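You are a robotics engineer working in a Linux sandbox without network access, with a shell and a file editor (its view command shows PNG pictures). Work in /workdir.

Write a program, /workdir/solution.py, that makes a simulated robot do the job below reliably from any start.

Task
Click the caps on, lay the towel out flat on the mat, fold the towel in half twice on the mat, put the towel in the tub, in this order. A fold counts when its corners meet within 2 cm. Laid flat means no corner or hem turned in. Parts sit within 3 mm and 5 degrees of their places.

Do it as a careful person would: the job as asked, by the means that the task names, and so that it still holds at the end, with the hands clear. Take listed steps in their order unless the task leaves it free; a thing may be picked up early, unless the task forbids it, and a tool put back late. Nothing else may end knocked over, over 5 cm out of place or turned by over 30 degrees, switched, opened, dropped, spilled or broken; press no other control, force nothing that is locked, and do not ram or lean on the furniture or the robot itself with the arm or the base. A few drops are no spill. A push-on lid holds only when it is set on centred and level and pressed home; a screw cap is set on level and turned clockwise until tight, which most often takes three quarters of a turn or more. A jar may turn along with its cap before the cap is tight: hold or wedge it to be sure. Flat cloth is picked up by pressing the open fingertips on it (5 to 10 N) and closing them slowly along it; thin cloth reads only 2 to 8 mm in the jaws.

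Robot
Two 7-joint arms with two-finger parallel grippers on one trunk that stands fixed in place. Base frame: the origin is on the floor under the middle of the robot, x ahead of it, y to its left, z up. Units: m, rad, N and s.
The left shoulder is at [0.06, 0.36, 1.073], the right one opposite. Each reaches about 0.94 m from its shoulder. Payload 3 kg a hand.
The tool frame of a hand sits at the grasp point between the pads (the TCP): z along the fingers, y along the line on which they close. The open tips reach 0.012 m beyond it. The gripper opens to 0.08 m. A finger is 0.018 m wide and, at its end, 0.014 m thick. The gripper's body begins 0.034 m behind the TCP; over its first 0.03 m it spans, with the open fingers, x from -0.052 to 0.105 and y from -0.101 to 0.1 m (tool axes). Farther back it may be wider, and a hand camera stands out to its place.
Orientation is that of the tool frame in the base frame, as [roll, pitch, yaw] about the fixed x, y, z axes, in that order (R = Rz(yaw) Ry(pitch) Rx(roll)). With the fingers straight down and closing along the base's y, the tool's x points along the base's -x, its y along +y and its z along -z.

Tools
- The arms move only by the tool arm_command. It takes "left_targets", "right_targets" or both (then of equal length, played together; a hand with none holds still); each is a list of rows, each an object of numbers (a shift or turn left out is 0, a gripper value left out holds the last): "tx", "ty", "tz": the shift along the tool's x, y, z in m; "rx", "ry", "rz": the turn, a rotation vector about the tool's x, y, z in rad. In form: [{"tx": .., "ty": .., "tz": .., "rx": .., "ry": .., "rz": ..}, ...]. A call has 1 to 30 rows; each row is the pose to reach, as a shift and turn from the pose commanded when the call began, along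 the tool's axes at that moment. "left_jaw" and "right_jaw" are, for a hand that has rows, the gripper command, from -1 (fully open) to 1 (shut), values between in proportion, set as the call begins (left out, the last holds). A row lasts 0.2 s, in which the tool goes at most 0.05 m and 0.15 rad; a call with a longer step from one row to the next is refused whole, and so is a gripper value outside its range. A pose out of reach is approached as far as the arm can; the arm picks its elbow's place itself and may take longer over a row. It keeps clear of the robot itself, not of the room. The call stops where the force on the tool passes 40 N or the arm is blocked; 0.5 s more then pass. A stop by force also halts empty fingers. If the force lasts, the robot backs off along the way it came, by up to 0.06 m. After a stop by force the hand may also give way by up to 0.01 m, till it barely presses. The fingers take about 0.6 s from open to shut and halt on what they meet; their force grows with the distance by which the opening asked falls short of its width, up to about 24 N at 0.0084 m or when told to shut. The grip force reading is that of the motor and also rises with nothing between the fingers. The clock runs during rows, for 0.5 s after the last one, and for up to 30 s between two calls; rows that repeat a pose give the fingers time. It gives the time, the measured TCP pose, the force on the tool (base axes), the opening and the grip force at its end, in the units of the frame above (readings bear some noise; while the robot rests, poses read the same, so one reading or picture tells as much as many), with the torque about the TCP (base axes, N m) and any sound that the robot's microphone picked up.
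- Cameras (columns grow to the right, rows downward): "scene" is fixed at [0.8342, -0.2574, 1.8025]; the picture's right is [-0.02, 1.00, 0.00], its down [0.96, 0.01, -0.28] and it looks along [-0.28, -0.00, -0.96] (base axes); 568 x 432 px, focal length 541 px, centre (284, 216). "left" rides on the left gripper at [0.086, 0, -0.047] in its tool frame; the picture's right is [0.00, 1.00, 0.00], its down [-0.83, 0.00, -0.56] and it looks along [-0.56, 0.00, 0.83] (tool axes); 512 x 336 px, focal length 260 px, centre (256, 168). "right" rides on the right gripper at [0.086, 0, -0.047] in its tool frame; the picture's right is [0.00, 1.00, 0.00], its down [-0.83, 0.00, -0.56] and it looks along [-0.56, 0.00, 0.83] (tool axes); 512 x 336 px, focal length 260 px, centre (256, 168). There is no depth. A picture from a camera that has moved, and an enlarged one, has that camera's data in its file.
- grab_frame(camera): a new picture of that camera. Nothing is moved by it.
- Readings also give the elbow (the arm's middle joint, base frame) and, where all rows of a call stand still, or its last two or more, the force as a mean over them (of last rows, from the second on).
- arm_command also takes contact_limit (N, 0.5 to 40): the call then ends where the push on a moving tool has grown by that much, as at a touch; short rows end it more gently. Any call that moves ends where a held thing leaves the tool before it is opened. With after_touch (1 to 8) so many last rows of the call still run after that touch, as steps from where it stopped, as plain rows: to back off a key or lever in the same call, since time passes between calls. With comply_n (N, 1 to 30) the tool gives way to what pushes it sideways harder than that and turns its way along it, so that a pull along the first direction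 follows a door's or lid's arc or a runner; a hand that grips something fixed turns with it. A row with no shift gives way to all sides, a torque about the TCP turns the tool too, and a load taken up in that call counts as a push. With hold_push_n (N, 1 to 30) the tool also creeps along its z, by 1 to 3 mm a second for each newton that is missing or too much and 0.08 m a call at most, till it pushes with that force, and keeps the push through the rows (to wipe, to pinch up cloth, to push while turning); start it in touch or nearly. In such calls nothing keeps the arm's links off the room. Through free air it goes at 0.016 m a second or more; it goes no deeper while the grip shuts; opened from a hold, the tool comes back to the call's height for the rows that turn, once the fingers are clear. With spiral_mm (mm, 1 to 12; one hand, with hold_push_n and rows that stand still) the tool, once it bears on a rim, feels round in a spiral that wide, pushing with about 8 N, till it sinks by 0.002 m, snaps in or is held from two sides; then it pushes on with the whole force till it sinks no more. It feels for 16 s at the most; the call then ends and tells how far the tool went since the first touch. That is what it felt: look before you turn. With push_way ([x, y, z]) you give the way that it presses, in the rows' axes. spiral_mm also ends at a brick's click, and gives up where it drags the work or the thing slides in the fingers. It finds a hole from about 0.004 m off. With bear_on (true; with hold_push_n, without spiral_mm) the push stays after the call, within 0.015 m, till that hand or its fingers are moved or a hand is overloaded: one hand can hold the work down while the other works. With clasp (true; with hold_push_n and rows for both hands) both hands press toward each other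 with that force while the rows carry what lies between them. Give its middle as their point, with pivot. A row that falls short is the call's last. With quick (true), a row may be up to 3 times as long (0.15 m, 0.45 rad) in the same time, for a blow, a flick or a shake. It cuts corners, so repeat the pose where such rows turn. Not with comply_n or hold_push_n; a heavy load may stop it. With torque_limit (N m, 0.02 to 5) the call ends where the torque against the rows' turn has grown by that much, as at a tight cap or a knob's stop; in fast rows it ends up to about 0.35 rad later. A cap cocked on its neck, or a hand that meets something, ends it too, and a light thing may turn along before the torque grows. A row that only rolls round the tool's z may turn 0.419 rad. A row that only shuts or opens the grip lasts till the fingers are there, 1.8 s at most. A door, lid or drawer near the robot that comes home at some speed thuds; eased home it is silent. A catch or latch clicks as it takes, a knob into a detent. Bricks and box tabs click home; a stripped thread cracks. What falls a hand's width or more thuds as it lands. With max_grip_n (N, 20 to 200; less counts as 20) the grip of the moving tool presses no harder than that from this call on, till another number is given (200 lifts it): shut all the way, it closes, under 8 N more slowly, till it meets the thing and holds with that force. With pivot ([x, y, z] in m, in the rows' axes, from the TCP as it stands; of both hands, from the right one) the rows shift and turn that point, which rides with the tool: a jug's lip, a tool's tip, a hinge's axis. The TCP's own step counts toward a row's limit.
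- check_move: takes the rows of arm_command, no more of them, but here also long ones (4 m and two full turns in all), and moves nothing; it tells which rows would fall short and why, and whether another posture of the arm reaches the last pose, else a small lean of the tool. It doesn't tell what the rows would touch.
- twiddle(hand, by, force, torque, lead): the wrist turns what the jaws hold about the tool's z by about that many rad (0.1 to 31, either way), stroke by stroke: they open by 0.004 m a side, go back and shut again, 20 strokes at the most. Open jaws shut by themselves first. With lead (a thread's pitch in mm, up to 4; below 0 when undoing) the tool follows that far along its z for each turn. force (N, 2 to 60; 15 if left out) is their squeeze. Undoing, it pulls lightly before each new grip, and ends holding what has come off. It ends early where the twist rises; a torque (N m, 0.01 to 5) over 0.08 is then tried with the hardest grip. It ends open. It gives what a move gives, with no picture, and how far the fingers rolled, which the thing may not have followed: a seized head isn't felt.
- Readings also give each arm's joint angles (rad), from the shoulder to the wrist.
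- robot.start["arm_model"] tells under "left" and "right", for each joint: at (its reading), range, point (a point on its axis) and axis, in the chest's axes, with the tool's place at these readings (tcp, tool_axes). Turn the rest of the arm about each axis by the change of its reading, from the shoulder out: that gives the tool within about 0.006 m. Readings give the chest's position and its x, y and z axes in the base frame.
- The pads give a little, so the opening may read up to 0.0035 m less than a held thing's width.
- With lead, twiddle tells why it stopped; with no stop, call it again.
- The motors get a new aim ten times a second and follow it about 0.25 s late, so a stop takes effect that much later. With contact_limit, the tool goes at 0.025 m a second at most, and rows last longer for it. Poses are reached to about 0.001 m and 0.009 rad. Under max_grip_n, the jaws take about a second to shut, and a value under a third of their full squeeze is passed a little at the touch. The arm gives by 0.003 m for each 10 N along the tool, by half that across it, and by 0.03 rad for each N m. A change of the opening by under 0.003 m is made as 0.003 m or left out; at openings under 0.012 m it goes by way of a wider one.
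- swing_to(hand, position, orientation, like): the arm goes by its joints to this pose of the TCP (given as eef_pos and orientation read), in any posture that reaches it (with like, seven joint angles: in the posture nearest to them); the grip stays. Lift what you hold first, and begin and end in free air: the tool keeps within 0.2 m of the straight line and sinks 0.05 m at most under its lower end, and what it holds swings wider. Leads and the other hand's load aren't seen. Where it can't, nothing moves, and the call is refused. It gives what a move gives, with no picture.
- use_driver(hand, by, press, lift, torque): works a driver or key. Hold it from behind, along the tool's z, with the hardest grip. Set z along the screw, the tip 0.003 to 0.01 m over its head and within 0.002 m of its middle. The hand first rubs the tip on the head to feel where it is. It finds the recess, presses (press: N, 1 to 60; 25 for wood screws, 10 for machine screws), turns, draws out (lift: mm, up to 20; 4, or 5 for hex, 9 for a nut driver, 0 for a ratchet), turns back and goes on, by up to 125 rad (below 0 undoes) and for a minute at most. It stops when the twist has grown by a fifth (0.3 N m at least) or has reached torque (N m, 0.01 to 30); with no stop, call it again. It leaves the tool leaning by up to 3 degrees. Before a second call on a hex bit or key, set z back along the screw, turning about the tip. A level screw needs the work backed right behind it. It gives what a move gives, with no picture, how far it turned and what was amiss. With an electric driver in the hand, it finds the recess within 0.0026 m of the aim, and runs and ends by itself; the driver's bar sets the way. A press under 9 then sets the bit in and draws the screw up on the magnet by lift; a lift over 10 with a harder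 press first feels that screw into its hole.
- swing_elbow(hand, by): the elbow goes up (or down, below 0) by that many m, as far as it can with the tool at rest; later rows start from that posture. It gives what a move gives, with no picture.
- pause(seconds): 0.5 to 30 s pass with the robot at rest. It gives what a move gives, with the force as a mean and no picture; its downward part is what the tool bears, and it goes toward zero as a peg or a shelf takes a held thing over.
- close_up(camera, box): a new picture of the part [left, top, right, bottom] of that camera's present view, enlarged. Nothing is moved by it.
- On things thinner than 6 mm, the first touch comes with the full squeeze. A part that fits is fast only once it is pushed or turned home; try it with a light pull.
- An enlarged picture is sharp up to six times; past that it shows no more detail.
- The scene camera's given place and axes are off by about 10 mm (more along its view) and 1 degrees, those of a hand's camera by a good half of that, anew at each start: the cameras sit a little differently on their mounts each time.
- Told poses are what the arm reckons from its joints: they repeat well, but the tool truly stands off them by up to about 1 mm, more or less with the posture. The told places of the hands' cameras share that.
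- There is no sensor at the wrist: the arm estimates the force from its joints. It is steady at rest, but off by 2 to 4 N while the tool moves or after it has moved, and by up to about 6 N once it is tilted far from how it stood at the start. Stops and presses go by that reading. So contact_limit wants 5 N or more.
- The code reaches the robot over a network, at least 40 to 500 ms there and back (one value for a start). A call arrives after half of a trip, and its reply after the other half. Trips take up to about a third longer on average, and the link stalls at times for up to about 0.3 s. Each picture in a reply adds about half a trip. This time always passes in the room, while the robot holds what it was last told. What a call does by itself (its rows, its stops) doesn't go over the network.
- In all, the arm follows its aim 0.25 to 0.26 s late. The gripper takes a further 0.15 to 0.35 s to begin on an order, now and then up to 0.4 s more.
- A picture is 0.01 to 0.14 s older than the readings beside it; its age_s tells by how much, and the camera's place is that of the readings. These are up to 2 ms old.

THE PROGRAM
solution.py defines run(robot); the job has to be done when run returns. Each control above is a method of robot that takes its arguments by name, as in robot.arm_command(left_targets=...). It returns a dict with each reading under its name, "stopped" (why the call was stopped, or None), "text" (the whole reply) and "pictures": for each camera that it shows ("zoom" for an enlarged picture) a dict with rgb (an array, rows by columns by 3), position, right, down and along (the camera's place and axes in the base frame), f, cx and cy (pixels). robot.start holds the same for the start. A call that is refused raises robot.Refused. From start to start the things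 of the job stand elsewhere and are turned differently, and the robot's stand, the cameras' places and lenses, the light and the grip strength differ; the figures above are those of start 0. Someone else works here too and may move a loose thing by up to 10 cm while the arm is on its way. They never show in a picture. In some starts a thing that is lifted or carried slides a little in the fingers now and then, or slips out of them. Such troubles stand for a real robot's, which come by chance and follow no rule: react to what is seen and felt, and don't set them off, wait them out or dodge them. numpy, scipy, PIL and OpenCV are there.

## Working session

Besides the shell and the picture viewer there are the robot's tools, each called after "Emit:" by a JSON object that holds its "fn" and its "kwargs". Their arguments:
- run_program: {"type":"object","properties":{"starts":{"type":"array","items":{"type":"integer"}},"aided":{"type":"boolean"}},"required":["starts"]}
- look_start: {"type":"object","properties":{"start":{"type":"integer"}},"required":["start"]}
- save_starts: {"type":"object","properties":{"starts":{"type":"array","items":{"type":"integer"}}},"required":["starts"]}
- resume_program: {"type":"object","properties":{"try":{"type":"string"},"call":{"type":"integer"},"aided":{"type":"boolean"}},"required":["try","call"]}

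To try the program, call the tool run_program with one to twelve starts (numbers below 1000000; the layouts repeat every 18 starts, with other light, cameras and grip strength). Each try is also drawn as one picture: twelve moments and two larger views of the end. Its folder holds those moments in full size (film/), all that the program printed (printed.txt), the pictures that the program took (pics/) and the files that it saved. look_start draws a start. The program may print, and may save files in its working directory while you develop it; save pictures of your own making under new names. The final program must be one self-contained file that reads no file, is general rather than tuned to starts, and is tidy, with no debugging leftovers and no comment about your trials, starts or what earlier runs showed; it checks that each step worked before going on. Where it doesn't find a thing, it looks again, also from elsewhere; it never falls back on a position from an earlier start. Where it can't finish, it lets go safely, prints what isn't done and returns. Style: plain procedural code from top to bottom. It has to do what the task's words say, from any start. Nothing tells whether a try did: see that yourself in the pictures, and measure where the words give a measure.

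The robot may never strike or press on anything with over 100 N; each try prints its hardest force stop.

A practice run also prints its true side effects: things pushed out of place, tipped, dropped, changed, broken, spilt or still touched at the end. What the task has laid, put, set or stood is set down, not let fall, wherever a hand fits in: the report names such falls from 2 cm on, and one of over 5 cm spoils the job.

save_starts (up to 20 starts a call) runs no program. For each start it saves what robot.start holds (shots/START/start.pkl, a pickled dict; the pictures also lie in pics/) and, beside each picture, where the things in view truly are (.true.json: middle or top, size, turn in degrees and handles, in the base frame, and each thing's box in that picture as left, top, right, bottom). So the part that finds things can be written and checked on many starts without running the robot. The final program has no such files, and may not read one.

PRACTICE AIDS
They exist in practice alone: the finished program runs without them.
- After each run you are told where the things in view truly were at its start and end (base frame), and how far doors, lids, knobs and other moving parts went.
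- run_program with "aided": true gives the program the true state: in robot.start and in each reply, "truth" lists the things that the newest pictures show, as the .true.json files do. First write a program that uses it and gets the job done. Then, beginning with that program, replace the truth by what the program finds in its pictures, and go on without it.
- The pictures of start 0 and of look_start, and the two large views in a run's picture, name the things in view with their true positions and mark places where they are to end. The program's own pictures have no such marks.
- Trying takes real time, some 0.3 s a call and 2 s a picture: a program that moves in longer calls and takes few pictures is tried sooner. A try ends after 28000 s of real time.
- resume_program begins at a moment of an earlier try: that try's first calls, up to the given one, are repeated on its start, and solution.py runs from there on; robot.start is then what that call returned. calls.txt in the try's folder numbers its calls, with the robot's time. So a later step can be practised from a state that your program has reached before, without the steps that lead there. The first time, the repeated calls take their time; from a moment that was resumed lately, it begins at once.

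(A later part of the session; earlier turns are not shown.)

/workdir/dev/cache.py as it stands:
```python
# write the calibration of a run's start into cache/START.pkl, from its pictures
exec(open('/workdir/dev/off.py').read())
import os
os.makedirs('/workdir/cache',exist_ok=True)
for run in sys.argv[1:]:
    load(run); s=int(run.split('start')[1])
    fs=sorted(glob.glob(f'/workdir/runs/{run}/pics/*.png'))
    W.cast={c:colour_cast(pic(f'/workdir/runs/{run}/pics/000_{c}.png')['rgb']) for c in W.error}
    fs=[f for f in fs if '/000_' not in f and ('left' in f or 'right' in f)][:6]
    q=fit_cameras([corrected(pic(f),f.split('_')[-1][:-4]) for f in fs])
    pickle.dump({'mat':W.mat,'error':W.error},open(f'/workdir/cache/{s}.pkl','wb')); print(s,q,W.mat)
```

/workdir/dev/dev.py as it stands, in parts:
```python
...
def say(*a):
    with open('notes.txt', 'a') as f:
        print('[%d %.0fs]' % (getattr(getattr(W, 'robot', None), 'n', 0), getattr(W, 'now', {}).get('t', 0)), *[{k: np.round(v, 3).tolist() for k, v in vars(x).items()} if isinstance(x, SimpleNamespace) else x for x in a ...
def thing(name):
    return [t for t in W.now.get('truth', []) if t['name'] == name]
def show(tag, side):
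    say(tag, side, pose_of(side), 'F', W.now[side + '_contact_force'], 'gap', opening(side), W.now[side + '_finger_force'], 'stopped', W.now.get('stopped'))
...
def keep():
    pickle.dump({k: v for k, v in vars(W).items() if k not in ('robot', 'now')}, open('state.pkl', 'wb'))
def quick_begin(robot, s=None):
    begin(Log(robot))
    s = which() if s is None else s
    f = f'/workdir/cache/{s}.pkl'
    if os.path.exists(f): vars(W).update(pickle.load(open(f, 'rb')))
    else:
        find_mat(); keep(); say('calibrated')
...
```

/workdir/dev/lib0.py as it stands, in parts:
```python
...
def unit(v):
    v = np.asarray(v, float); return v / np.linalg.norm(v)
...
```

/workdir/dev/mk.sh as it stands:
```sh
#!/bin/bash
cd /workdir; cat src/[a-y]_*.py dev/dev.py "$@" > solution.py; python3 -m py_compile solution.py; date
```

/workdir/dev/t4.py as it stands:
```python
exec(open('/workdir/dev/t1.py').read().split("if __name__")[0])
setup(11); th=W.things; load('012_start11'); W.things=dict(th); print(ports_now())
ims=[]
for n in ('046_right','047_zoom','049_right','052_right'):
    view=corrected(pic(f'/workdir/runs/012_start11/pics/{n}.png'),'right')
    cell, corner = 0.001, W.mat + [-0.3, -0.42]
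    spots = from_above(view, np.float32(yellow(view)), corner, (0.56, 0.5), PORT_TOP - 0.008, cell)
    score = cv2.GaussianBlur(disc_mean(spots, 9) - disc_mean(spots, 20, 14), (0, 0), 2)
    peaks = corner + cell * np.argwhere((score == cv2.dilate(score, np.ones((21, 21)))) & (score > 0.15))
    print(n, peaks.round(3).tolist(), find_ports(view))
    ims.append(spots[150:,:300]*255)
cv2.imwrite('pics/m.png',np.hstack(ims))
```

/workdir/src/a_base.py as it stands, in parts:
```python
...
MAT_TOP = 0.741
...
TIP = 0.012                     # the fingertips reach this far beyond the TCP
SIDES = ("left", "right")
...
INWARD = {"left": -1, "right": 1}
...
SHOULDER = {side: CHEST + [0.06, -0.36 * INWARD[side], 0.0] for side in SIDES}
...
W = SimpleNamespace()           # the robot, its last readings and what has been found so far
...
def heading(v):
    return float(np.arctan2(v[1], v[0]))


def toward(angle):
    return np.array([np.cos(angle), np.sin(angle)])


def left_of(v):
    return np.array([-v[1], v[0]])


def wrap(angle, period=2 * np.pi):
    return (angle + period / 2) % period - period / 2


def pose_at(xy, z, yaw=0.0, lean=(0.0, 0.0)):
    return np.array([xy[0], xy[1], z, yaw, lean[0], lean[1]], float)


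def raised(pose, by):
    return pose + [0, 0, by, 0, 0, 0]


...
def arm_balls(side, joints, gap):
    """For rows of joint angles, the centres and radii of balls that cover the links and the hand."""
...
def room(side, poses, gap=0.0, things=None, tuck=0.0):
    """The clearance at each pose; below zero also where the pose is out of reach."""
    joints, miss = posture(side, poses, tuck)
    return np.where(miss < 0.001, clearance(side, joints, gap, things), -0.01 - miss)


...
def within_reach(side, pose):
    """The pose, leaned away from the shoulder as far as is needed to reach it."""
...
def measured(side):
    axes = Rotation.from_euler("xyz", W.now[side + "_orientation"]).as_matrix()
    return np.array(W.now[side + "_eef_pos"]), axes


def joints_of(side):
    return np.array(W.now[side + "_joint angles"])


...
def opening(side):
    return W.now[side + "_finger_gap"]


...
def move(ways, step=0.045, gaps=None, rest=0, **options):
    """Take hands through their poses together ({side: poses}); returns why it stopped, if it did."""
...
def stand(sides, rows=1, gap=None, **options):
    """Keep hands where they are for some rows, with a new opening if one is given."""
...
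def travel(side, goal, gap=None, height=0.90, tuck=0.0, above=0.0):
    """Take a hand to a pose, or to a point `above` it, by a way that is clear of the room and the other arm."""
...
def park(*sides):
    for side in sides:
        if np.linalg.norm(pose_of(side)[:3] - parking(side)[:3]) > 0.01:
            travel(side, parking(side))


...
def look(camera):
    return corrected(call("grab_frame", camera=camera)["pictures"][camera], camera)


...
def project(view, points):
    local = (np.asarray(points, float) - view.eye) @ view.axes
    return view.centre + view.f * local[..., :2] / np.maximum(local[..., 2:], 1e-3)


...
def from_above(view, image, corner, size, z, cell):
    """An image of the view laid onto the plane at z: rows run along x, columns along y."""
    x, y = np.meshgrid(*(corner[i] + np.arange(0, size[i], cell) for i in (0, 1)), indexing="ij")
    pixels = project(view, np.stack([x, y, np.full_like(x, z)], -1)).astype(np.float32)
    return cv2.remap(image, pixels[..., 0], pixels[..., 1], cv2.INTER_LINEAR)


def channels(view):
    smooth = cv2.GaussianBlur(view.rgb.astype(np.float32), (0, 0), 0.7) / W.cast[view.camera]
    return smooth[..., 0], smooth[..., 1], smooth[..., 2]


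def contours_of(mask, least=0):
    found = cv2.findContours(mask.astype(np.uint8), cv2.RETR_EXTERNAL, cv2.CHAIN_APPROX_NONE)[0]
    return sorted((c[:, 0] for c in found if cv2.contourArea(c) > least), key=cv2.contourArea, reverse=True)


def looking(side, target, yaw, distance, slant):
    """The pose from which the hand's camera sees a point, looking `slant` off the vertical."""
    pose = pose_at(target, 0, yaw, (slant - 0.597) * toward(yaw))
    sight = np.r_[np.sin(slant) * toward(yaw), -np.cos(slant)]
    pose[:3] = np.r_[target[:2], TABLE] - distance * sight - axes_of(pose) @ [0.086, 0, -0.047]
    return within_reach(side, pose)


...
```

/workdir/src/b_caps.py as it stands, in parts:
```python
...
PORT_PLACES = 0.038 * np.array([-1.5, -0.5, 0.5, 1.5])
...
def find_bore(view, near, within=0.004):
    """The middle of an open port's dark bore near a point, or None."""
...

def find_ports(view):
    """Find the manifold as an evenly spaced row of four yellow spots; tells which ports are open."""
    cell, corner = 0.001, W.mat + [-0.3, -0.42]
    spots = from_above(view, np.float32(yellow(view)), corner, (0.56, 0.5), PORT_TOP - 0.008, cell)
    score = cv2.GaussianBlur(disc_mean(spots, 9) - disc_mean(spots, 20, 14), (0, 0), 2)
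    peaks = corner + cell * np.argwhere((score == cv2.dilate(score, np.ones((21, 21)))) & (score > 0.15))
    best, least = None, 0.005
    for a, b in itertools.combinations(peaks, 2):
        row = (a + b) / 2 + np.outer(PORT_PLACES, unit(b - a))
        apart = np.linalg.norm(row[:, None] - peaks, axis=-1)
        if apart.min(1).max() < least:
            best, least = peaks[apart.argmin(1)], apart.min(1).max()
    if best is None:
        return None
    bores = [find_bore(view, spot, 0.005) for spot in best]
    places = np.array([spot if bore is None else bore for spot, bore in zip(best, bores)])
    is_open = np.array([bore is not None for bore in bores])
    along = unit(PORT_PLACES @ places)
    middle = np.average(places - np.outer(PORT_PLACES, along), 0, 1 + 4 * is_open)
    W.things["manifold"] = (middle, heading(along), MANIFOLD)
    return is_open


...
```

```bash
cd /workdir && python3 - <<'EOF'
s=open('src/b_caps.py').read()
old=s[s.index("    best, least = None, 0.005\n"):s.index("    bores = [find_bore(view, spot, 0.005)")]
new='''    best, least = None, 0.006
    for a, b in itertools.combinations(peaks, 2):
        spots = peaks[np.linalg.norm(row_of_ports([a, a, b, b])[:, None] - peaks, axis=-1).argmin(1)]
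        misfit = np.linalg.norm(row_of_ports(spots) - spots, axis=1).max()
        if "manifold" in W.things:
            misfit += min(0.002, 0.1 * np.linalg.norm(spots.mean(0) - W.things["manifold"][0])) - 0.002
        if misfit < least:
            best, least = spots, misfit
    if best is None:
        return None
'''
s=s.replace(old,new)
s=s.replace('''def find_ports(view):''','''def row_of_ports(spots):
    """The places of four evenly spaced ports that lie nearest to four spots."""
    return np.mean(spots, 0) + np.outer(PORT_PLACES, unit(PORT_PLACES @ spots))


def find_ports(view):''')
open('src/b_caps.py','w').write(s)
EOF
python3 dev/t4.py; python3 dev/cache.py 012_start6 012_start11; cat dev/lib0.py | head -150; cat dev/mont.py dev/viz.py
```

```text
[[ 0.672 -0.455]
 [ 0.634 -0.455]
 [ 0.596 -0.455]
 [ 0.558 -0.455]]
046_right [[0.507, -0.466], [0.557, -0.456], [0.573, -0.521], [0.595, -0.456], [0.632, -0.456], [0.656, -0.411], [0.677, -0.457]] [ True  True  True False]
047_zoom [[0.558, -0.456], [0.573, -0.521], [0.594, -0.456], [0.631, -0.456], [0.656, -0.411], [0.676, -0.457]] [ True  True  True False]
049_right [[0.511, -0.455], [0.558, -0.454], [0.577, -0.51], [0.595, -0.454], [0.633, -0.454], [0.659, -0.401], [0.677, -0.461]] [ True  True  True False]
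052_right [[0.502, -0.46], [0.557, -0.455], [0.57, -0.517], [0.594, -0.455], [0.632, -0.455], [0.653, -0.405], [0.682, -0.46], [0.723, -0.424], [0.747, -0.467], [0.818, -0.289]] None
6 0.8777231201686577 [ 0.4896 -0.405 ]
11 0.9237516869095816 [ 0.5898 -0.2057]
import time
import numpy as np
import cv2
from scipy.spatial.transform import Rotation as Rot, Slerp

NOW = {}
def note(r):
    NOW.update({k: v for k, v in r.items() if k != 'pictures'})
    return r
def pose(side):
    return np.array(NOW[side + '_eef_pos']), Rot.from_euler('xyz', NOW[side + '_orientation']).as_matrix()
def rz(a): return Rot.from_rotvec([0, 0, a]).as_matrix()
def ry(a): return Rot.from_rotvec([0, a, 0]).as_matrix()
def rx(a): return Rot.from_rotvec([a, 0, 0]).as_matrix()
DOWN = np.diag([-1., 1., -1.])
def down(yaw=0., pitch=0., roll=0.):
    return rz(yaw) @ DOWN @ ry(pitch) @ rx(roll)
def row(p0, R0, p, R):
    t = R0.T @ (p - p0); r = Rot.from_matrix(R0.T @ R).as_rotvec()
    return dict(zip(('tx', 'ty', 'tz', 'rx', 'ry', 'rz'), map(float, (*t, *r))))
def move(robot, step=0.04, turn=0.12, hold=0, **kw):
    ways = {s: kw.pop(s) for s in ('left', 'right') if s in kw}
    ways = {s: ([w] if isinstance(w, tuple) else w) for s, w in ways.items()}
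    path = {s: [] for s in ways}
    cur = {s: pose(s) for s in ways}
    for i in range(len(next(iter(ways.values())))):
        n = 1
        nxt = {}
        for s in ways:
            p, R = ways[s][i]
            nxt[s] = (np.array(p, float), cur[s][1] if R is None else R)
            n = max(n, np.linalg.norm(nxt[s][0] - cur[s][0]) / step, Rot.from_matrix(cur[s][1].T @ nxt[s][1]).magnitude() / turn)
        n = int(np.ceil(n))
        for s in ways:
            rv = Rot.from_matrix(cur[s][1].T @ nxt[s][1]).as_rotvec()
            for k in range(1, n + 1):
                path[s].append((cur[s][0] + (nxt[s][0] - cur[s][0]) * k / n, cur[s][1] @ Rot.from_rotvec(rv * k / n).as_matrix()))
        cur = nxt
    for s in ways: path[s] += [path[s][-1]] * hold
    total = len(next(iter(path.values())))
    base = {s: pose(s) for s in ways}
    for a in range(0, total, 30):
        args = {s + '_targets': [row(*base[s], *q) for q in path[s][a:a + 30]] for s in ways}
        r = note(robot.arm_command(**args, **kw))
        if r['stopped']: break
        base = {s: path[s][min(a + 30, total) - 1] for s in ways}
    return r
def jaw(gap): return float(np.clip(1 - gap / 0.04, -1, 1))
def show(tag, side=None):
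    print(tag, 't', NOW['t'], 'stopped', NOW.get('stopped'))
    for s in ([side] if side else ['left', 'right']):
        print('   ', s, NOW[s + '_eef_pos'], NOW[s + '_orientation'], 'F', NOW[s + '_contact_force'], 'gap', NOW[s + '_finger_gap'], NOW[s + '_finger_force'])
def thing(name):
    return [t for t in NOW['truth'] if t['name'] == name]
def cam_pose(eye, at, yaw):
    "tool pose whose camera at eye looks straight at"
    pass
SHOULDER = {'left': np.array([0.06, 0.36, 1.073]), 'right': np.array([0.06, -0.36, 1.073])}
TABLE = 0.74
def unit(v):
    v = np.asarray(v, float); return v / np.linalg.norm(v)
def stretch(side, p, R):
    q = np.asarray(p) - 0.207 * R[:, 2] - SHOULDER[side]
    a = q @ R[:, 2]
    return np.hypot(a, np.linalg.norm(q - a * R[:, 2]) - 0.088)
def lean(R, direction, angle):
    "tilt the fingers toward a horizontal direction"
    d = unit([direction[0], direction[1], 0])
    return Rot.from_rotvec(np.cross([0, 0, -1], d) * angle).as_matrix() @ R
def reachable(side, p, R, lim=0.70):
    d = np.asarray(p) - SHOULDER[side]
    for a in np.arange(0, 1.3, 0.05):
        if stretch(side, p, lean(R, d, a)) < lim: break
    return (np.array(p, float), lean(R, d, a))
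def proj(p, P):
    d = np.asarray(P, float) - p['position']
    z = d @ p['along']
    return np.stack([p['cx'] + p['f'] * (d @ p['right']) / z, p['cy'] + p['f'] * (d @ p['down']) / z], -1)
def ortho(p, x0, x1, y0, y1, z, res=0.001):
    X, Y = np.meshgrid(np.arange(x0, x1, res), np.arange(y0, y1, res), indexing='ij')
    uv = proj(p, np.stack([X, Y, np.full_like(X, z)], -1)).astype(np.float32) - 0.5
    return cv2.remap(p['rgb'], uv[..., 0], uv[..., 1], cv2.INTER_LINEAR)
def redmask(rgb):
    f = cv2.GaussianBlur(rgb.astype(np.float32), (0, 0), 0.8)
    r, g, b = f[..., 0], f[..., 1], f[..., 2]
    return ((r - g > 0.28 * r + 4) & (g - b < 0.3 * (r - b) + 4)).astype(np.uint8)
def look(robot, cam):
    return note(robot.grab_frame(camera=cam))['pictures'][cam]
def outline(pic, c, half=0.3):
    im = ortho(pic, c[0] - half, c[0] + half, c[1] - half, c[1] + half, TABLE + 0.003)
    cs, _ = cv2.findContours(redmask(im), cv2.RETR_EXTERNAL, cv2.CHAIN_APPROX_NONE)
    k = max(cs, key=cv2.contourArea)[:, 0, ::-1] * 0.001 + [c[0] - half, c[1] - half]
    return k
def corner_near(k, p, n=35):
    i0 = np.argmin(np.linalg.norm(k - p[:2], axis=1)); N = len(k)
    best = None
    for i in range(i0 - 20, i0 + 21):
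        a = unit(k[(i - n) % N] - k[i % N]); b = unit(k[(i + n) % N] - k[i % N])
        if best is None or a @ b > best[0]: best = (a @ b, k[i % N], a, b)
    _, c, a, b = best
    if a[0] * b[1] - a[1] * b[0] < 0: a, b = b, a
    return c, a, b
def pinch(robot, side, xy, R, gap, z=0.754):
    p = np.array([xy[0], xy[1], z])
    move(robot, **{side: [(p + [0, 0, 0.07], R), (p + [0, 0, 0.006], R)], side + '_jaw': jaw(gap)})
    move(robot, **{side: (p - [0, 0, 0.012], R)}, step=0.004, contact_limit=5)
    note(robot.arm_command(**{side + '_targets': [{}] * 3}, hold_push_n=7))
    note(robot.arm_command(**{side + '_targets': [{}] * 3, side + '_jaw': 1}, hold_push_n=7, max_grip_n=20))
    show('pinch', side)
def own(tag=''):
    t = thing('towel')
    print(tag, NOW['t'], (t[0]['own_corners'], t[0]['lies_open']) if t else None)
def which():
    import json
    L = {0: 0.663, 1: 0.4811, 2: 0.4093, 3: 0.4069, 4: 0.5888, 5: 0.5664, 6: 0.5196, 7: 0.4851, 8: 0.4822, 9: 0.4817, 10: 0.5131, 11: 0.4842, 12: 0.6504, 13: 0.6041, 14: 0.4091, 15: 0.5896, 16: 0.6065, 17: 0.6792}
    return min(L, key=lambda s: abs(L[s] - NOW['left_eef_pos'][0]))
def yaw_for(closing, want=0.):
    "yaw that closes along the direction, nearest to want"
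    y = np.arctan2(closing[1], closing[0]) - np.pi / 2
    return want + (y - want + np.pi / 2) % np.pi - np.pi / 2
MOUNT = {}
def mounts(robot):
    for s in ('left', 'right'):
        p, R = pose(s); c = robot.start['pictures'].get(s) or look(robot, s)
        MOUNT[s] = (R.T @ (c['position'] - p), R.T @ np.stack([c['right'], c['down'], c['along']], 1))
def view(side, eye, at, heading=None):
    z = unit(np.asarray(at, float) - eye)
    h = unit([z[0], z[1], 0]) if heading is None else np.array([np.cos(heading), np.sin(heading), 0])
    x = np.cross([0, 0, 1], h); x = unit(x - (x @ z) * z)
    R = np.stack([x, np.cross(z, x), z], 1) @ MOUNT[side][1].T
    R = Rot.from_matrix(R).as_matrix()
    return (np.asarray(eye, float) - R @ MOUNT[side][0], R)
_move = move
def move(robot, **kw):
    r = _move(robot, **kw)
    odd = [f'{k}: {v}' for k, v in r.items() if 'reach' in k or 'short' in k]
    if (r['stopped'] and 'contact_limit' not in kw) or odd: print('MOVE', r['t'], r['stopped'], odd)
    return r
import sys, glob
from PIL import Image, ImageDraw
def mont(files,out,cols=3,scale=1.0):
    ims=[Image.open(f).convert('RGB') for f in files]
    w=max(i.width for i in ims); h=max(i.height for i in ims)
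    w=int(w*scale); h=int(h*scale)
    rows=(len(ims)+cols-1)//cols
    M=Image.new('RGB',(w*cols,h*rows))
    for k,(i,f) in enumerate(zip(ims,files)):
        i=i.resize((int(i.width*scale),int(i.height*scale)),Image.LANCZOS)
        d=ImageDraw.Draw(i); t='/'.join(f.split('/')[-3:]).replace('pics/','').replace('runs/','')
        d.rectangle([0,0,6*len(t)+4,12],fill=(0,0,0)); d.text((2,0),t,fill=(255,255,0))
        M.paste(i,(w*(k%cols),h*(k//cols)))
    M.save(out)
if __name__=='__main__':
    cols=int(sys.argv[1]); scale=float(sys.argv[2])
    mont(sys.argv[3:],'/workdir/pics/m.png',cols,scale)
import pickle, json, numpy as np, cv2
from PIL import Image
def truth(s):
    T={}
    for c in ['scene','left','right']:
        for t in json.load(open(f'/workdir/shots/{s}/pics/000_{c}.true.json'))['things']:
            T[(t['name'],str(t.get('centre',t.get('top'))))]=t
    return list(T.values())
def start(s): return pickle.load(open(f'/workdir/shots/{s}/start.pkl','rb'))
def loadpic(path):
    p=json.load(open(path.replace('.png','.json')))
    p={k:(np.array(v) if isinstance(v,list) else v) for k,v in p.items()}
    p['rgb']=np.array(Image.open(path).convert('RGB')); return p
def proj(p,P):
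    d=np.asarray(P,float)-p['position']
    z=d@p['along']
    return np.stack([p['cx']+p['f']*(d@p['right'])/z,p['cy']+p['f']*(d@p['down'])/z],-1)
def ortho(p,x0,x1,y0,y1,z,res):
    xs=np.arange(x0,x1,res); ys=np.arange(y0,y1,res)
    X,Y=np.meshgrid(xs,ys,indexing='ij')
    uv=proj(p,np.stack([X,Y,np.full_like(X,z)],-1)).astype(np.float32)-0.5
    return cv2.remap(p['rgb'],uv[...,0],uv[...,1],cv2.INTER_LINEAR)[ WARN:0@0.609] global loadsave.cpp:1063 imwrite_ Unsupported depth image for selected encoder is fallbacked to CV_8U.
```

```bash
cd /workdir && cat dev/x6.py dev/x7.py | head -120; ls runs/006_start16/pics/*.png runs/007_start16/pics/*.png; cat runs/007_start16/printed.txt | head -40
```

```text
def run(robot):
    quick_begin(robot)
    park('left')
    ports, caps = survey()
    say(ports, caps)
    for k in range(4):
        cap, port = caps[0], ports[k]
        plan = plan_cap(cap, port, caps); say('plan', plan)
        _, lean, take_yaw, set_yaw = plan
        travel({'right': holding(cap, 0.81, take_yaw, lean)}, {'right': 0.04}, 0.84)
        v = close_look('right', [[*cap, 0.75]], 70)
        seen = find_caps(v); say('seen', [(c - cap, s) for c, s in seen])
        cap = min((c for c, s in seen), key=lambda c: np.linalg.norm(c - cap))
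        say('true', [np.array(t['centre'][:2]) - cap for t in thing('yellow port cap')])
        move({'right': [holding(cap, 0.78, take_yaw, lean), holding(cap, 0.755, take_yaw, lean)]}, step=0.015)
        stand(['right'], 1, 0.0); show('grip', 'right')
        caps.pop(0)
        travel({'right': holding(port, 0.825, set_yaw, lean)}, None, 0.83); show('over', 'right')
        v = close_look('right', [[*port, 0.787], pose_of('right')[:3]], 50)
        bore = find_bore(v, port, 0.01); say('bore', None if bore is None else bore - port)
        if bore is not None: port = bore
        move({'right': holding(port, 0.805, set_yaw, lean)}, step=0.01); show('near', 'right')
        down = list(map(float, measured('right')[1].T @ [0, 0, -1.0]))
        if k % 2 == 0:
            r = stand(['right'], 10, hold_push_n=25, spiral_mm=4, push_way=down)
        else:
            move({'right': holding(port, 0.783, set_yaw, lean)}, step=0.002, contact_limit=30); r = W.now
        show('pushed', 'right'); say(r['text'])
        stand(['right'], 1, 0.032)
        move({'right': raised(pose_of('right'), 0.04)})
        close_look('right', [[*port, 0.787]], 50)
        say('true', [(t['centre'], t['foot_top_z'], t['tilt']) for t in thing('yellow port cap')], thing('glue manifold'))
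    say(survey())
def arm(tag):
    say(tag, pose_of('right'), 'elbow', np.array(W.now['right_elbow']), 'model', arm_balls('right', pose_of('right'), 0)[0][-2:, :3].mean(0), np.round(W.now['right_joint angles'], 2), W.now.get('stopped'))
def run(robot):
    quick_begin(robot); park('left')
    s = which()
    if s == 15:
        P = pose_at(W.mat + [-0.1, -0.05], 0.9, -0.8)
        travel({'right': P}); arm('at')
        r = call('swing_elbow', hand='right', by=-0.04); arm('down'); say(r['text'][-200:])
        r = call('swing_elbow', hand='right', by=0.2); arm('up'); say(r['text'][-200:])
        j = np.array(W.now['right_joint angles']) + [0.9, 0.2, -1.0, 0, 0.9, 0, -0.5]
        r = call('swing_to', hand='right', position=W.now['right_eef_pos'], orientation=W.now['right_orientation'], like=list(map(float, j))); arm('swung'); say(r['text'][-200:])
        for k in range(2):
            move({'right': holding(W.mat + [-0.18, -0.25], 0.84, -1.57, 0.25)}); arm('a')
            move({'right': holding(W.mat + [-0.18, -0.25], 0.79, -1.57, 0.25)}); arm('b')
            move({'right': holding(W.mat + [0.05, -0.2], 0.86, 0, 0)}); arm('c')
        stand(['right'], 25); arm('wait')
        r = call('swing_elbow', hand='right', by=-0.04); arm('down')
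        r = call('swing_elbow', hand='right', by=0.2); arm('up')
        move({'right': holding(W.mat + [0.0, -0.1], 0.86, 0, 0)})
        r = call('check_move', right_targets=[row_to(measured('right'), holding(W.mat + [-0.18, -0.25], 0.84, -1.57, 0.5))]); say(r['text'])
    else:
        stand(['right'], 1, 0.0)
        xy = W.mat + ([-0.08, 0.05] if s == 10 else [0, 0])
        tests = [(0, (0, 0)), (0, (-0.8, 0)), (0, (-1.0, 0)), (0, (-1.15, 0)), (0, (0.45, 0)), (0, (0.6, 0)), (0, (0.75, 0))] if s == 1 else [(0, (0, 0.4)), (0, (0, 0.5)), (0, (0, 0.65)), (0, (0, -0.5)), (0, (0, -0.65)), (0, (-0.5, 0.4)), (0, (0.4, 0.4))]
        for yaw, lean in tests:
            if s == 1 and lean[0] < -0.5: yaw, lean = 1.57, (0, lean[0])
            P = pose_at(xy, 0.84, yaw, lean)
            b = arm_balls('right', P, 0)[0]; need = 0.84 - (b[:, 2] - b[:, 3]).min()
            move({'right': [pose_at(xy, 0.86, yaw, lean), pose_at(xy, MAT_TOP + need + 0.025, yaw, lean)]})
            st = move({'right': pose_at(xy, 0.745, yaw, lean)}, step=0.002, contact_limit=5)
            say(yaw, lean, 'model', round(need, 4), 'touch', round(pose_of('right')[2] - MAT_TOP, 4), pose_of('right')[3:], W.now['right_contact_force'], W.now['right_torque'], (st or '')[:70])
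            move({'right': raised(pose_of('right'), 0.06)})
runs/006_start16/pics/000_left.png
runs/006_start16/pics/000_right.png
runs/006_start16/pics/000_scene.png
runs/006_start16/pics/022_right.png
runs/006_start16/pics/025_right.png
runs/007_start16/pics/000_left.png
runs/007_start16/pics/000_right.png
runs/007_start16/pics/000_scene.png
runs/007_start16/pics/010_left.png
runs/007_start16/pics/012_left.png
0.4 [0.183, -0.581, -0.117, 2.735, 0.162, 0.771, -0.454] [-0.041, -0.388, 1.3819] [0.4498, -0.3125, 1.057]
0.6 [0.318, -0.609, -0.227, 2.775, 0.264, 0.663, -0.719] [-0.0431, -0.4129, 1.378] [0.4539, -0.2913, 1.0614]
0.7 [0.398, -0.607, -0.297, 2.78, 0.319, 0.627, -0.864] [-0.0368, -0.4269, 1.377] [0.4571, -0.2809, 1.0614]
MOVE 6.5 stopped in row 2 (right hand): the arm was blocked (forearm on something outside); the commanded pose is now the measured one []
0.8 [0.422, -0.614, -0.312, 2.784, 0.333, 0.614, -0.904] [-0.0371, -0.4309, 1.3771] [0.457, -0.2762, 1.063]
```

View /workdir/runs/007_start16/film.png

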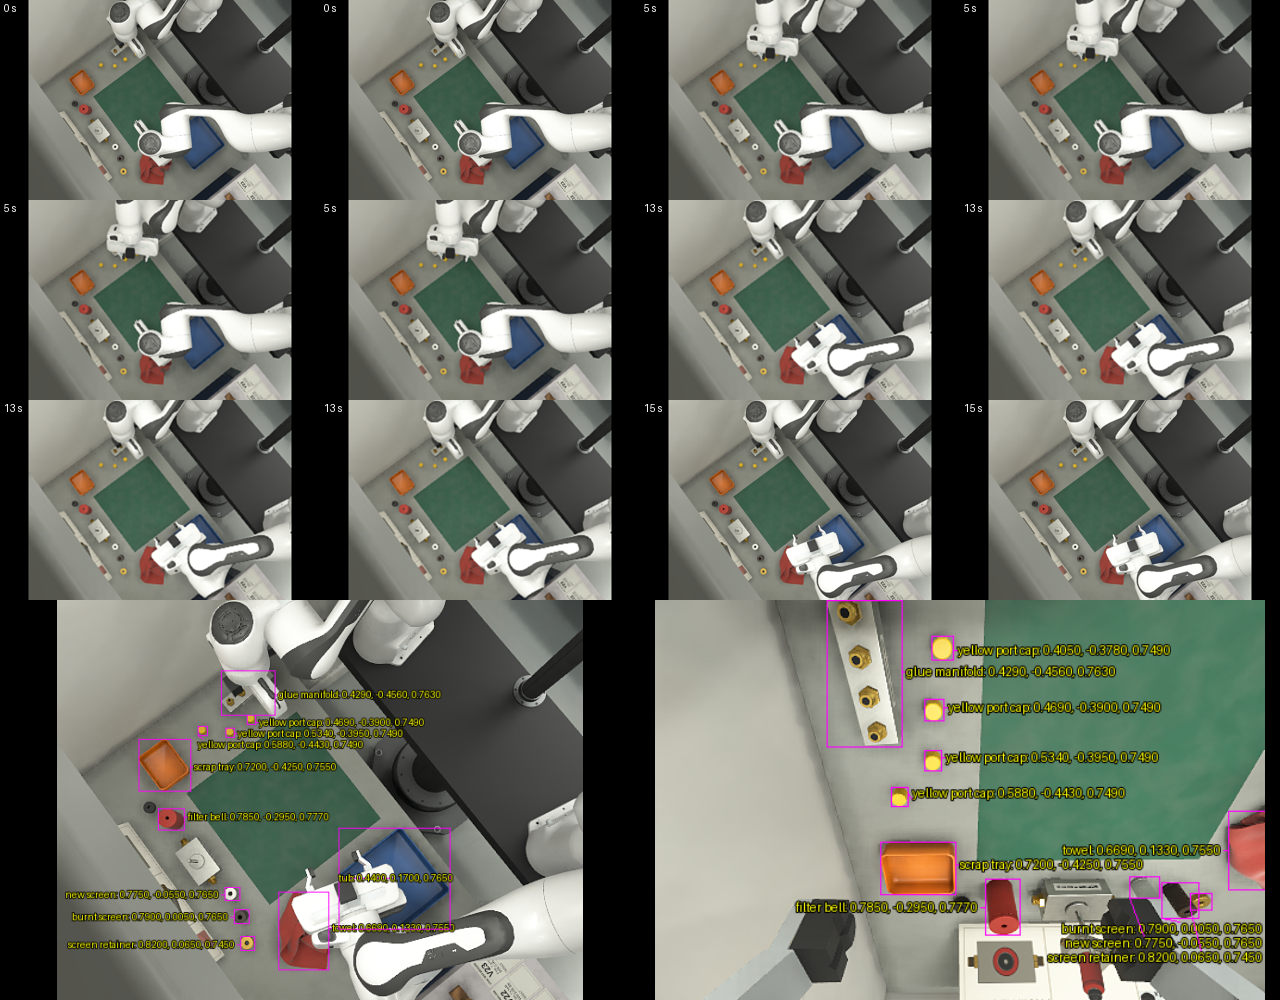

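```bash
cd /workdir && ls runs/005_*/pics/*.png runs/006_*/pics/*.png runs/004_*/pics/*.png | grep -v 000_ | tr '\n' ' '; cat dev/x3.py; python3 dev/mont.py 4 0.75 $(ls runs/005_*/pics/*.png runs/006_*/pics/*.png | grep -v 000_ | head -24)
```

```text
runs/004_start1/pics/002_left.png runs/004_start1/pics/009_zoom.png runs/004_start1/pics/012_right.png runs/004_start1/pics/013_left.png runs/004_start1/pics/016_right.png runs/004_start1/pics/020_right.png runs/004_start1/pics/021_scene.png runs/004_start16/pics/002_left.png runs/004_start16/pics/009_zoom.png runs/004_start16/pics/013_right.png runs/004_start16/pics/014_left.png runs/004_start16/pics/017_right.png runs/004_start16/pics/021_right.png runs/004_start16/pics/022_scene.png runs/004_start3/pics/002_left.png runs/004_start3/pics/009_zoom.png runs/004_start3/pics/013_right.png runs/004_start3/pics/014_left.png runs/004_start3/pics/016_right.png runs/004_start3/pics/020_right.png runs/004_start3/pics/021_scene.png runs/004_start9/pics/002_left.png runs/004_start9/pics/008_zoom.png runs/004_start9/pics/013_right.png runs/004_start9/pics/014_left.png runs/004_start9/pics/017_right.png runs/004_start9/pics/021_right.png runs/004_start9/pics/022_scene.png runs/005_start0/pics/002_left.png runs/005_start0/pics/009_zoom.png runs/005_start1/pics/002_left.png runs/005_start1/pics/008_zoom.png runs/005_start1/pics/012_right.png runs/005_start1/pics/013_left.png runs/005_start1/pics/016_right.png runs/005_start13/pics/002_left.png runs/005_start13/pics/008_zoom.png runs/005_start13/pics/012_right.png runs/005_start13/pics/013_left.png runs/005_start13/pics/016_right.png runs/005_start14/pics/002_left.png runs/005_start14/pics/009_zoom.png runs/005_start16/pics/002_left.png runs/005_start16/pics/008_zoom.png runs/005_start16/pics/012_right.png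 runs/005_start16/pics/013_left.png runs/005_start16/pics/016_right.png runs/005_start2/pics/002_left.png runs/005_start2/pics/008_zoom.png runs/006_start16/pics/022_right.png runs/006_start16/pics/025_right.png runs/006_start4/pics/022_right.png runs/006_start4/pics/025_right.png def run(robot):
    robot = Log(robot)
    note(robot.start); t0 = time.time(); mounts(robot)
    M = np.array(thing('mat')[0]['top'])
    move(robot, right=(M + [-0.05, -0.25, 0.15], down(0)), left=(M + [0.05, 0.42, 0.25], down(0)), right_jaw=1, left_jaw=1)
    move(robot, right=(M + [-0.05, -0.36, 0.15], down(0)), step=0.004, contact_limit=5); show('wall', 'right')
    move(robot, right=(M + [-0.05, -0.2, 0.15], down(0)))
    move(robot, right=(M + [-0.05, -0.28, 0.15], down(np.pi / 2)))
    move(robot, right=(M + [-0.05, -0.38, 0.15], down(np.pi / 2)), step=0.004, contact_limit=5); show('wall cam side', 'right') if 0 else None
    show('wall2', 'right')
    move(robot, right=(M + [-0.05, -0.2, 0.15], down(np.pi / 2)))
    move(robot, right=(M + [-0.05, -0.2, 0.15], down(0)))
    move(robot, right=(M + [-0.05, -0.28, 0.15], down(-np.pi / 2)))
    move(robot, right=(M + [-0.05, -0.38, 0.15], down(-np.pi / 2)), step=0.004, contact_limit=5); show('wall3', 'right')
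    move(robot, right=(M + [-0.05, -0.2, 0.15], down(-np.pi / 2)))
    move(robot, right=(M + [-0.05, -0.2, 0.25], down(0)))
    move(robot, left=(M + [0.08, 0.42, 0.08], down(0)))
    move(robot, left=(M + [0.08, 0.52, 0.08], down(0)), step=0.004, contact_limit=5); show('counter', 'left')
    move(robot, left=[(M + [0.08, 0.4, 0.08], down(0)), (M + [-0.05, 0.25, 0.2], down(0))], left_jaw=-1)
    move(robot, right=view('right', M + [-0.05, -0.15, 0.35], M + [-0.05, 0.25, 0.32], np.pi / 2) if 0 else (M + [-0.05, -0.1, 0.25], lean(down(np.pi / 2), [0, 1], 0.8)))
    look(robot, 'right'); show('see')
    move(robot, left=(M + [-0.05, 0.25, 0.2], down(-np.pi / 2)))
    look(robot, 'right'); show('see')
    move(robot, left=(M + [-0.05, 0.25, 0.2], down(0)), right=(M + [-0.05, -0.15, 0.25], down(0)))
    rng = np.random.default_rng(1)
    for i in range(12):
        move(robot, right=reachable('right', M + rng.uniform([-0.2, -0.2, 0.15], [0.15, -0.08, 0.4]), lean(down(rng.uniform(-1.2, 1.2)), rng.normal(size=2), rng.uniform(0, 0.5))),
             left=reachable('left', M + rng.uniform([-0.2, 0.2, 0.2], [0.1, 0.3, 0.4]), lean(down(rng.uniform(-1.2, 1.2)), rng.normal(size=2), rng.uniform(0, 0.5))))
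    print('real', time.time() - t0)
```

View /workdir/pics/m.png

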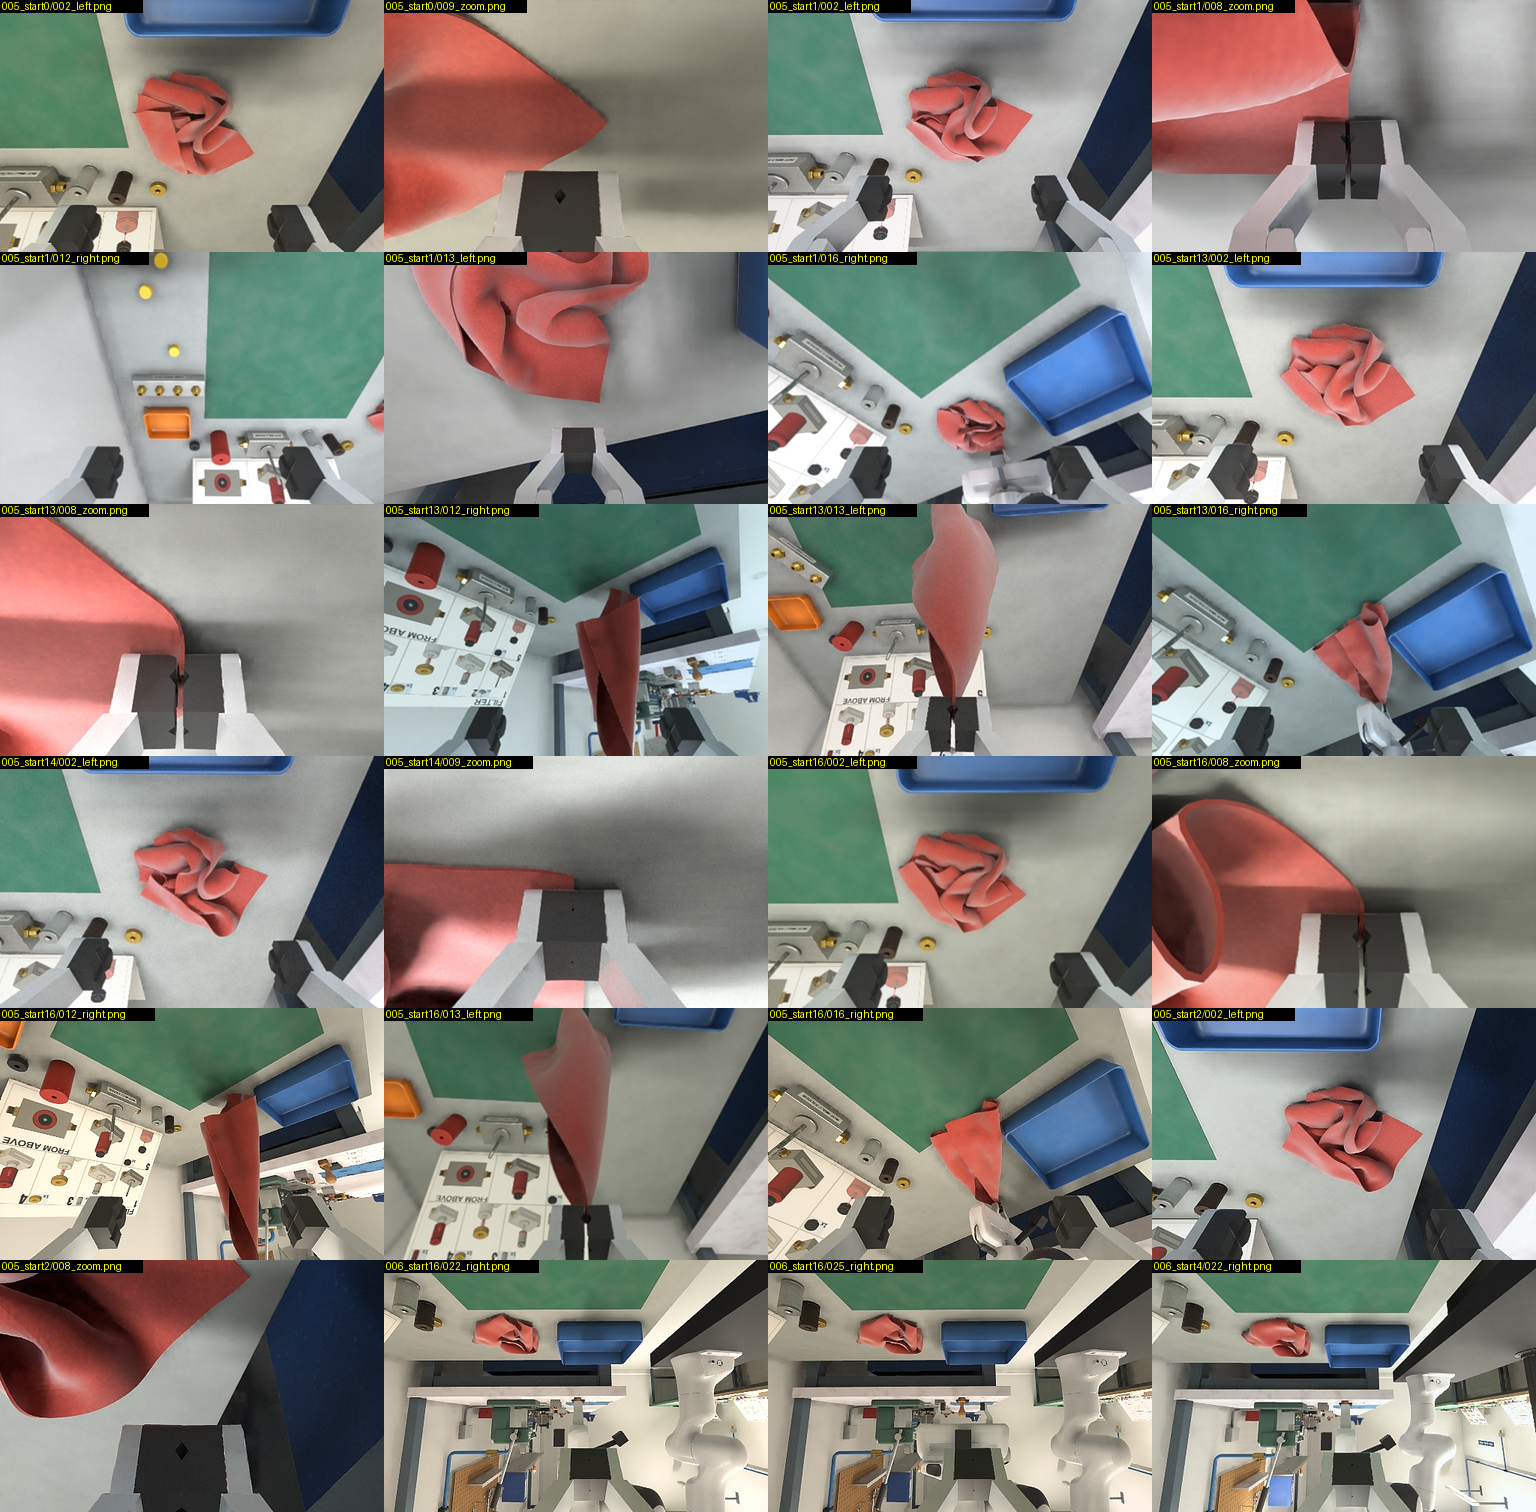

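```bash
cd /workdir && cat > src/c_cloth.py <<'EOF'


# ---------------------------------------------------------------- seeing the towel

CELL = 0.001
TUB = np.array([[-0.1, 0.1, -0.1, -0.094, 0.79], [-0.1, 0.1, 0.094, 0.1, 0.79],
                [-0.1, -0.094, -0.1, 0.1, 0.79], [0.094, 0.1, -0.1, 0.1, 0.79]])


def red(view):
    """Where a picture shows the red of the towel."""
    r, g, b = channels(view)
    return (r - g > 0.28 * r + 4) & (g - b < 0.3 * (r - b) + 4)


def unhidden(view):
    """The pixels of a picture taken just now that no arm hides."""
    free = np.ones(view.rgb.shape[:2], np.uint8)
    for side in SIDES:
        centres, radii = arm_balls(side, joints_of(side)[None], opening(side))
        own = slice(-6, None) if side == view.camera else slice(None)
        for centre, radius in zip(centres[0, own], radii[own]):
            depth = (centre - view.eye) @ view.axes[:, 2]
            if depth > radius + 0.01:
                size = view.f * (radius * 1.3 + (0.003 if side == view.camera else 0.012)) / depth
                cv2.circle(free, np.int32(project(view, centre)), int(size), 0, -1)
    return free


def bench_map(view, mask, z=MAT_TOP + 0.002):
    """A mask laid onto the bench: 1 where it holds, -1 where it does not, 0 where the bench is not seen."""
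    plane = from_above(view, np.float32(mask * 2.0 - 1) * unhidden(view), W.mat + [-0.3, -0.3], (0.56, 0.86), z, CELL)
    return np.sign(plane)


def towel_in(maps):
    """The towel's outline (anticlockwise) in maps of the bench, and whether all of it was seen."""
    cloth = np.uint8((np.max(maps, 0) > 0) & (np.min(maps, 0) >= 0))
    cloth[522:, :220] = 0       # the filter bell is red as well
    found = contours_of(cv2.morphologyEx(cloth, cv2.MORPH_OPEN, np.ones((3, 3))), 3000)
    if not found:
        return None, False
    unseen = cv2.dilate(np.uint8(~np.any(maps, 0)), np.ones((7, 7)))
    ring = np.vstack([found[0], found[0][:1]])[:, ::-1] * CELL
    way = np.r_[0, np.cumsum(np.linalg.norm(np.diff(ring, axis=0), axis=1))]
    ring = np.stack([np.interp(np.arange(0, way[-1], CELL), way, column) for column in ring.T], 1)
    if cv2.contourArea(np.float32(ring), True) < 0:
        ring = ring[::-1]
    return W.mat + [-0.3, -0.3] + ring, not unseen[found[0][:, 1], found[0][:, 0]].any()


def corners_of(outline, span=40):
    """The outline's points: each with its tip, the ways along its two edges, and how far it is from square."""
    count = len(outline)
    ahead, behind = (np.roll(outline, way * span // 2, 0) - outline for way in (-1, 1))
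    sharp = np.arctan2(ahead[:, 0] * behind[:, 1] - ahead[:, 1] * behind[:, 0], (ahead * behind).sum(1)) % (2 * np.pi)
    corners = []
    for i in np.argsort(sharp):
        if sharp[i] > 2.45:
            break
        if any(abs(wrap(i - corner.index, count)) < span // 2 for corner in corners):
            continue
        edges, bend = [], 0.0
        for way in (1, -1):
            points = outline[(i + way * np.arange(5, span)) % count]
            along = np.linalg.svd(points - points.mean(0))[2][0]
            along *= np.sign(along @ (points[-1] - points[0]))
            bend = max(bend, abs((points - points.mean(0)) @ left_of(along)).max())
            off = abs((outline[(i + way * np.arange(5, 420)) % count] - points.mean(0)) @ left_of(along))
            straight = np.argmax(np.r_[off > 0.003 + 0.06 * CELL * np.arange(5, 420), True])
            edges.append((points.mean(0), along, np.linalg.norm(outline[(i + way * (5 + straight)) % count] - outline[i])))
        (p, a, first), (q, b, second) = edges
        angle = np.arccos(np.clip(a @ b, -1, 1))
        tip = p + a * ((q - p) @ left_of(b)) / (a @ left_of(b)) if 0.4 < angle < 2.6 else outline[i]
        corners.append(SimpleNamespace(index=i, xy=outline[i], tip=tip, inward=unit(a + b), edges=(a, b), angle=angle,
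                                       lengths=(first, second), bend=bend, blunt=np.linalg.norm(tip - outline[i])))
    return corners


# ---------------------------------------------------------------- handling cloth

PINCH_Z = MAT_TOP + TIP + 0.001


def pinch_poses(side, xy, closing, gap):
    """The poses, best first, for a pinch that closes along a direction, with their clearances."""
    first = heading(closing) + np.pi / 2
    bearing = heading(xy - SHOULDER[side][:2])
    yaws = [bearing + wrap(first + half - bearing + 0.75 * -INWARD[side] * -1) - 0.75 * INWARD[side] for half in (0, np.pi)]
    poses = np.array([pose_at(xy, PINCH_Z + 0.006 * abs(lean), yaw, lean * toward(yaw))
                      for yaw in yaws for lean in (0.0, 0.2, -0.2, 0.4, -0.4, -0.6, -0.8)])
    space = room(side, poses, gap)
    merit = np.minimum(space, 0.015) - 0.006 * np.linalg.norm(poses[:, 4:], axis=1) - 0.001 * abs(poses[:, 3] - bearing)
    return poses[np.argsort(-merit)], space[np.argsort(-merit)]


def holds_cloth(side):
    return 0.0007 < opening(side) < 0.03


def pinch(side, pose, gap, push=7):
    """Press the open fingertips on the cloth and close them along it; tells whether they hold it."""
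    move({side: raised(pose, 0.02)}, gaps={side: gap})
    move({side: raised(pose, -0.01)}, step=0.004, contact_limit=5)
    down = (-measured(side)[1][2]).tolist()
    stand([side], 3, hold_push_n=push, push_way=down)
    stand([side], 3, 0.0, hold_push_n=push, push_way=down, max_grip_n=20)
    show('pinch', side)
    return holds_cloth(side)
EOF
cat >> dev/dev.py <<'EOF'
NPIC = [0]
def snap(tag, view, outline=None, marks=()):
    "top view with marks; x runs up, y runs left as the robot sees it"
    im = from_above(view, view.rgb, W.mat + [-0.3, -0.3], (0.56, 0.86), MAT_TOP + 0.002, CELL).copy()
    px = lambda p: tuple(int(v) for v in ((np.asarray(p)[:2] - W.mat + 0.3) / CELL)[::-1])
    if outline is not None:
        for p in outline[::4]: cv2.circle(im, px(p), 0, (255, 255, 255), -1)
    for p in marks: cv2.circle(im, px(p), 4, (255, 255, 0), 1)
    im = im[::-1, ::-1].copy()
    t = thing('towel')
    for k, c in enumerate(t[0]['own_corners'] if t else []):
        q = np.array(px(c)); q = (im.shape[1] - 1 - int(q[0]), im.shape[0] - 1 - int(q[1]))
        cv2.circle(im, q, 2, (0, 255, 255), -1); cv2.putText(im, '%d:%d' % (k, round((c[2] - MAT_TOP) * 1000)), (q[0] + 4, q[1] - 4), 0, 0.45, (0, 255, 255), 1)
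    NPIC[0] += 1
    cv2.imwrite('s%02d_%s.jpg' % (NPIC[0], tag), im[..., ::-1])
def brief(corners):
    return [((c.xy - W.mat).round(3).tolist(), int(np.degrees(c.angle)), [int(1000 * l) for l in c.lengths], round(c.bend * 1000, 1), round(c.blunt * 1000, 1)) for c in corners]
EOF
cat > dev/y1.py <<'EOF'
def view_from(side, offset, yaw=0.0, distance=0.34, slant=0.15):
    travel(side, looking(side, W.mat + offset, yaw, distance, slant), 0.08 if not holds_cloth(side) else None)
    view = look(side)
    return view, bench_map(view, red(view))
def run(robot):
    quick_begin(robot)
    W.things['tub'] = (W.mat + [-0.1, 0.325], 0.0, TUB)
    park('right')
    v1, m1 = view_from('left', (0.11, 0.33), 0.0, 0.3)
    v2, m2 = view_from('left', (0.11, 0.40), 0.0, 0.25, 0.0)
    outline, whole = towel_in([m1, m2])
    cs = corners_of(outline); say(whole, brief(cs)); own()
    snap('heap', v2, outline, [c.tip for c in cs])
    c = min(cs, key=lambda c: abs(c.angle - np.pi / 2) + 200 * c.bend + 50 * c.blunt)
    poses, space = pinch_poses('left', c.tip + 0.018 * c.inward, c.inward, 0.045)
    say(poses[0], space[0])
    P = poses[0]
    travel('left', P, 0.045, above=0.06)
    if not pinch('left', P, 0.045): return
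    move({'left': raised(P, 0.03)}, step=0.02)
    top = within_reach('left', pose_at(W.mat + [0.1, 0.33], 1.2, -0.5))
    move({'left': [pose_at(W.mat + [0.12, 0.36], 0.9, P[3]), top]})
    start, end = W.mat + [0.0, 0.03], W.mat + [0.14, 0.44]
    yaw = heading(end - start) - np.pi / 2
    move({'left': within_reach('left', pose_at(start, 1.2, yaw))}, rest=5); show('hang', 'left')
    travel('right', pose_at(W.mat + [-0.1, -0.25], 0.95, 1.2, 1.45 * toward(1.2) * 0.6)); look('right'); own('hang')
    park('right')
    way = [within_reach('left', pose_at(start + f * (end - start), z, yaw)) for f, z in ((0.0, 1.15), (0.2, 1.10), (0.5, 0.98), (0.8, 0.86), (1.0, 0.78))]
    move({'left': way}, step=0.03); show('laid', 'left')
    v1, m1 = view_from('right', (0.05, 0.15), 0.6, 0.36, 0.3)
    outline, whole = towel_in([m1])
    cs = corners_of(outline); say(whole, brief(cs)); own()
    snap('kite', v1, outline, [c.tip for c in cs])
    keep()
EOF
dev/mk.sh dev/y1.py
```

```text
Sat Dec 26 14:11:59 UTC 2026
```

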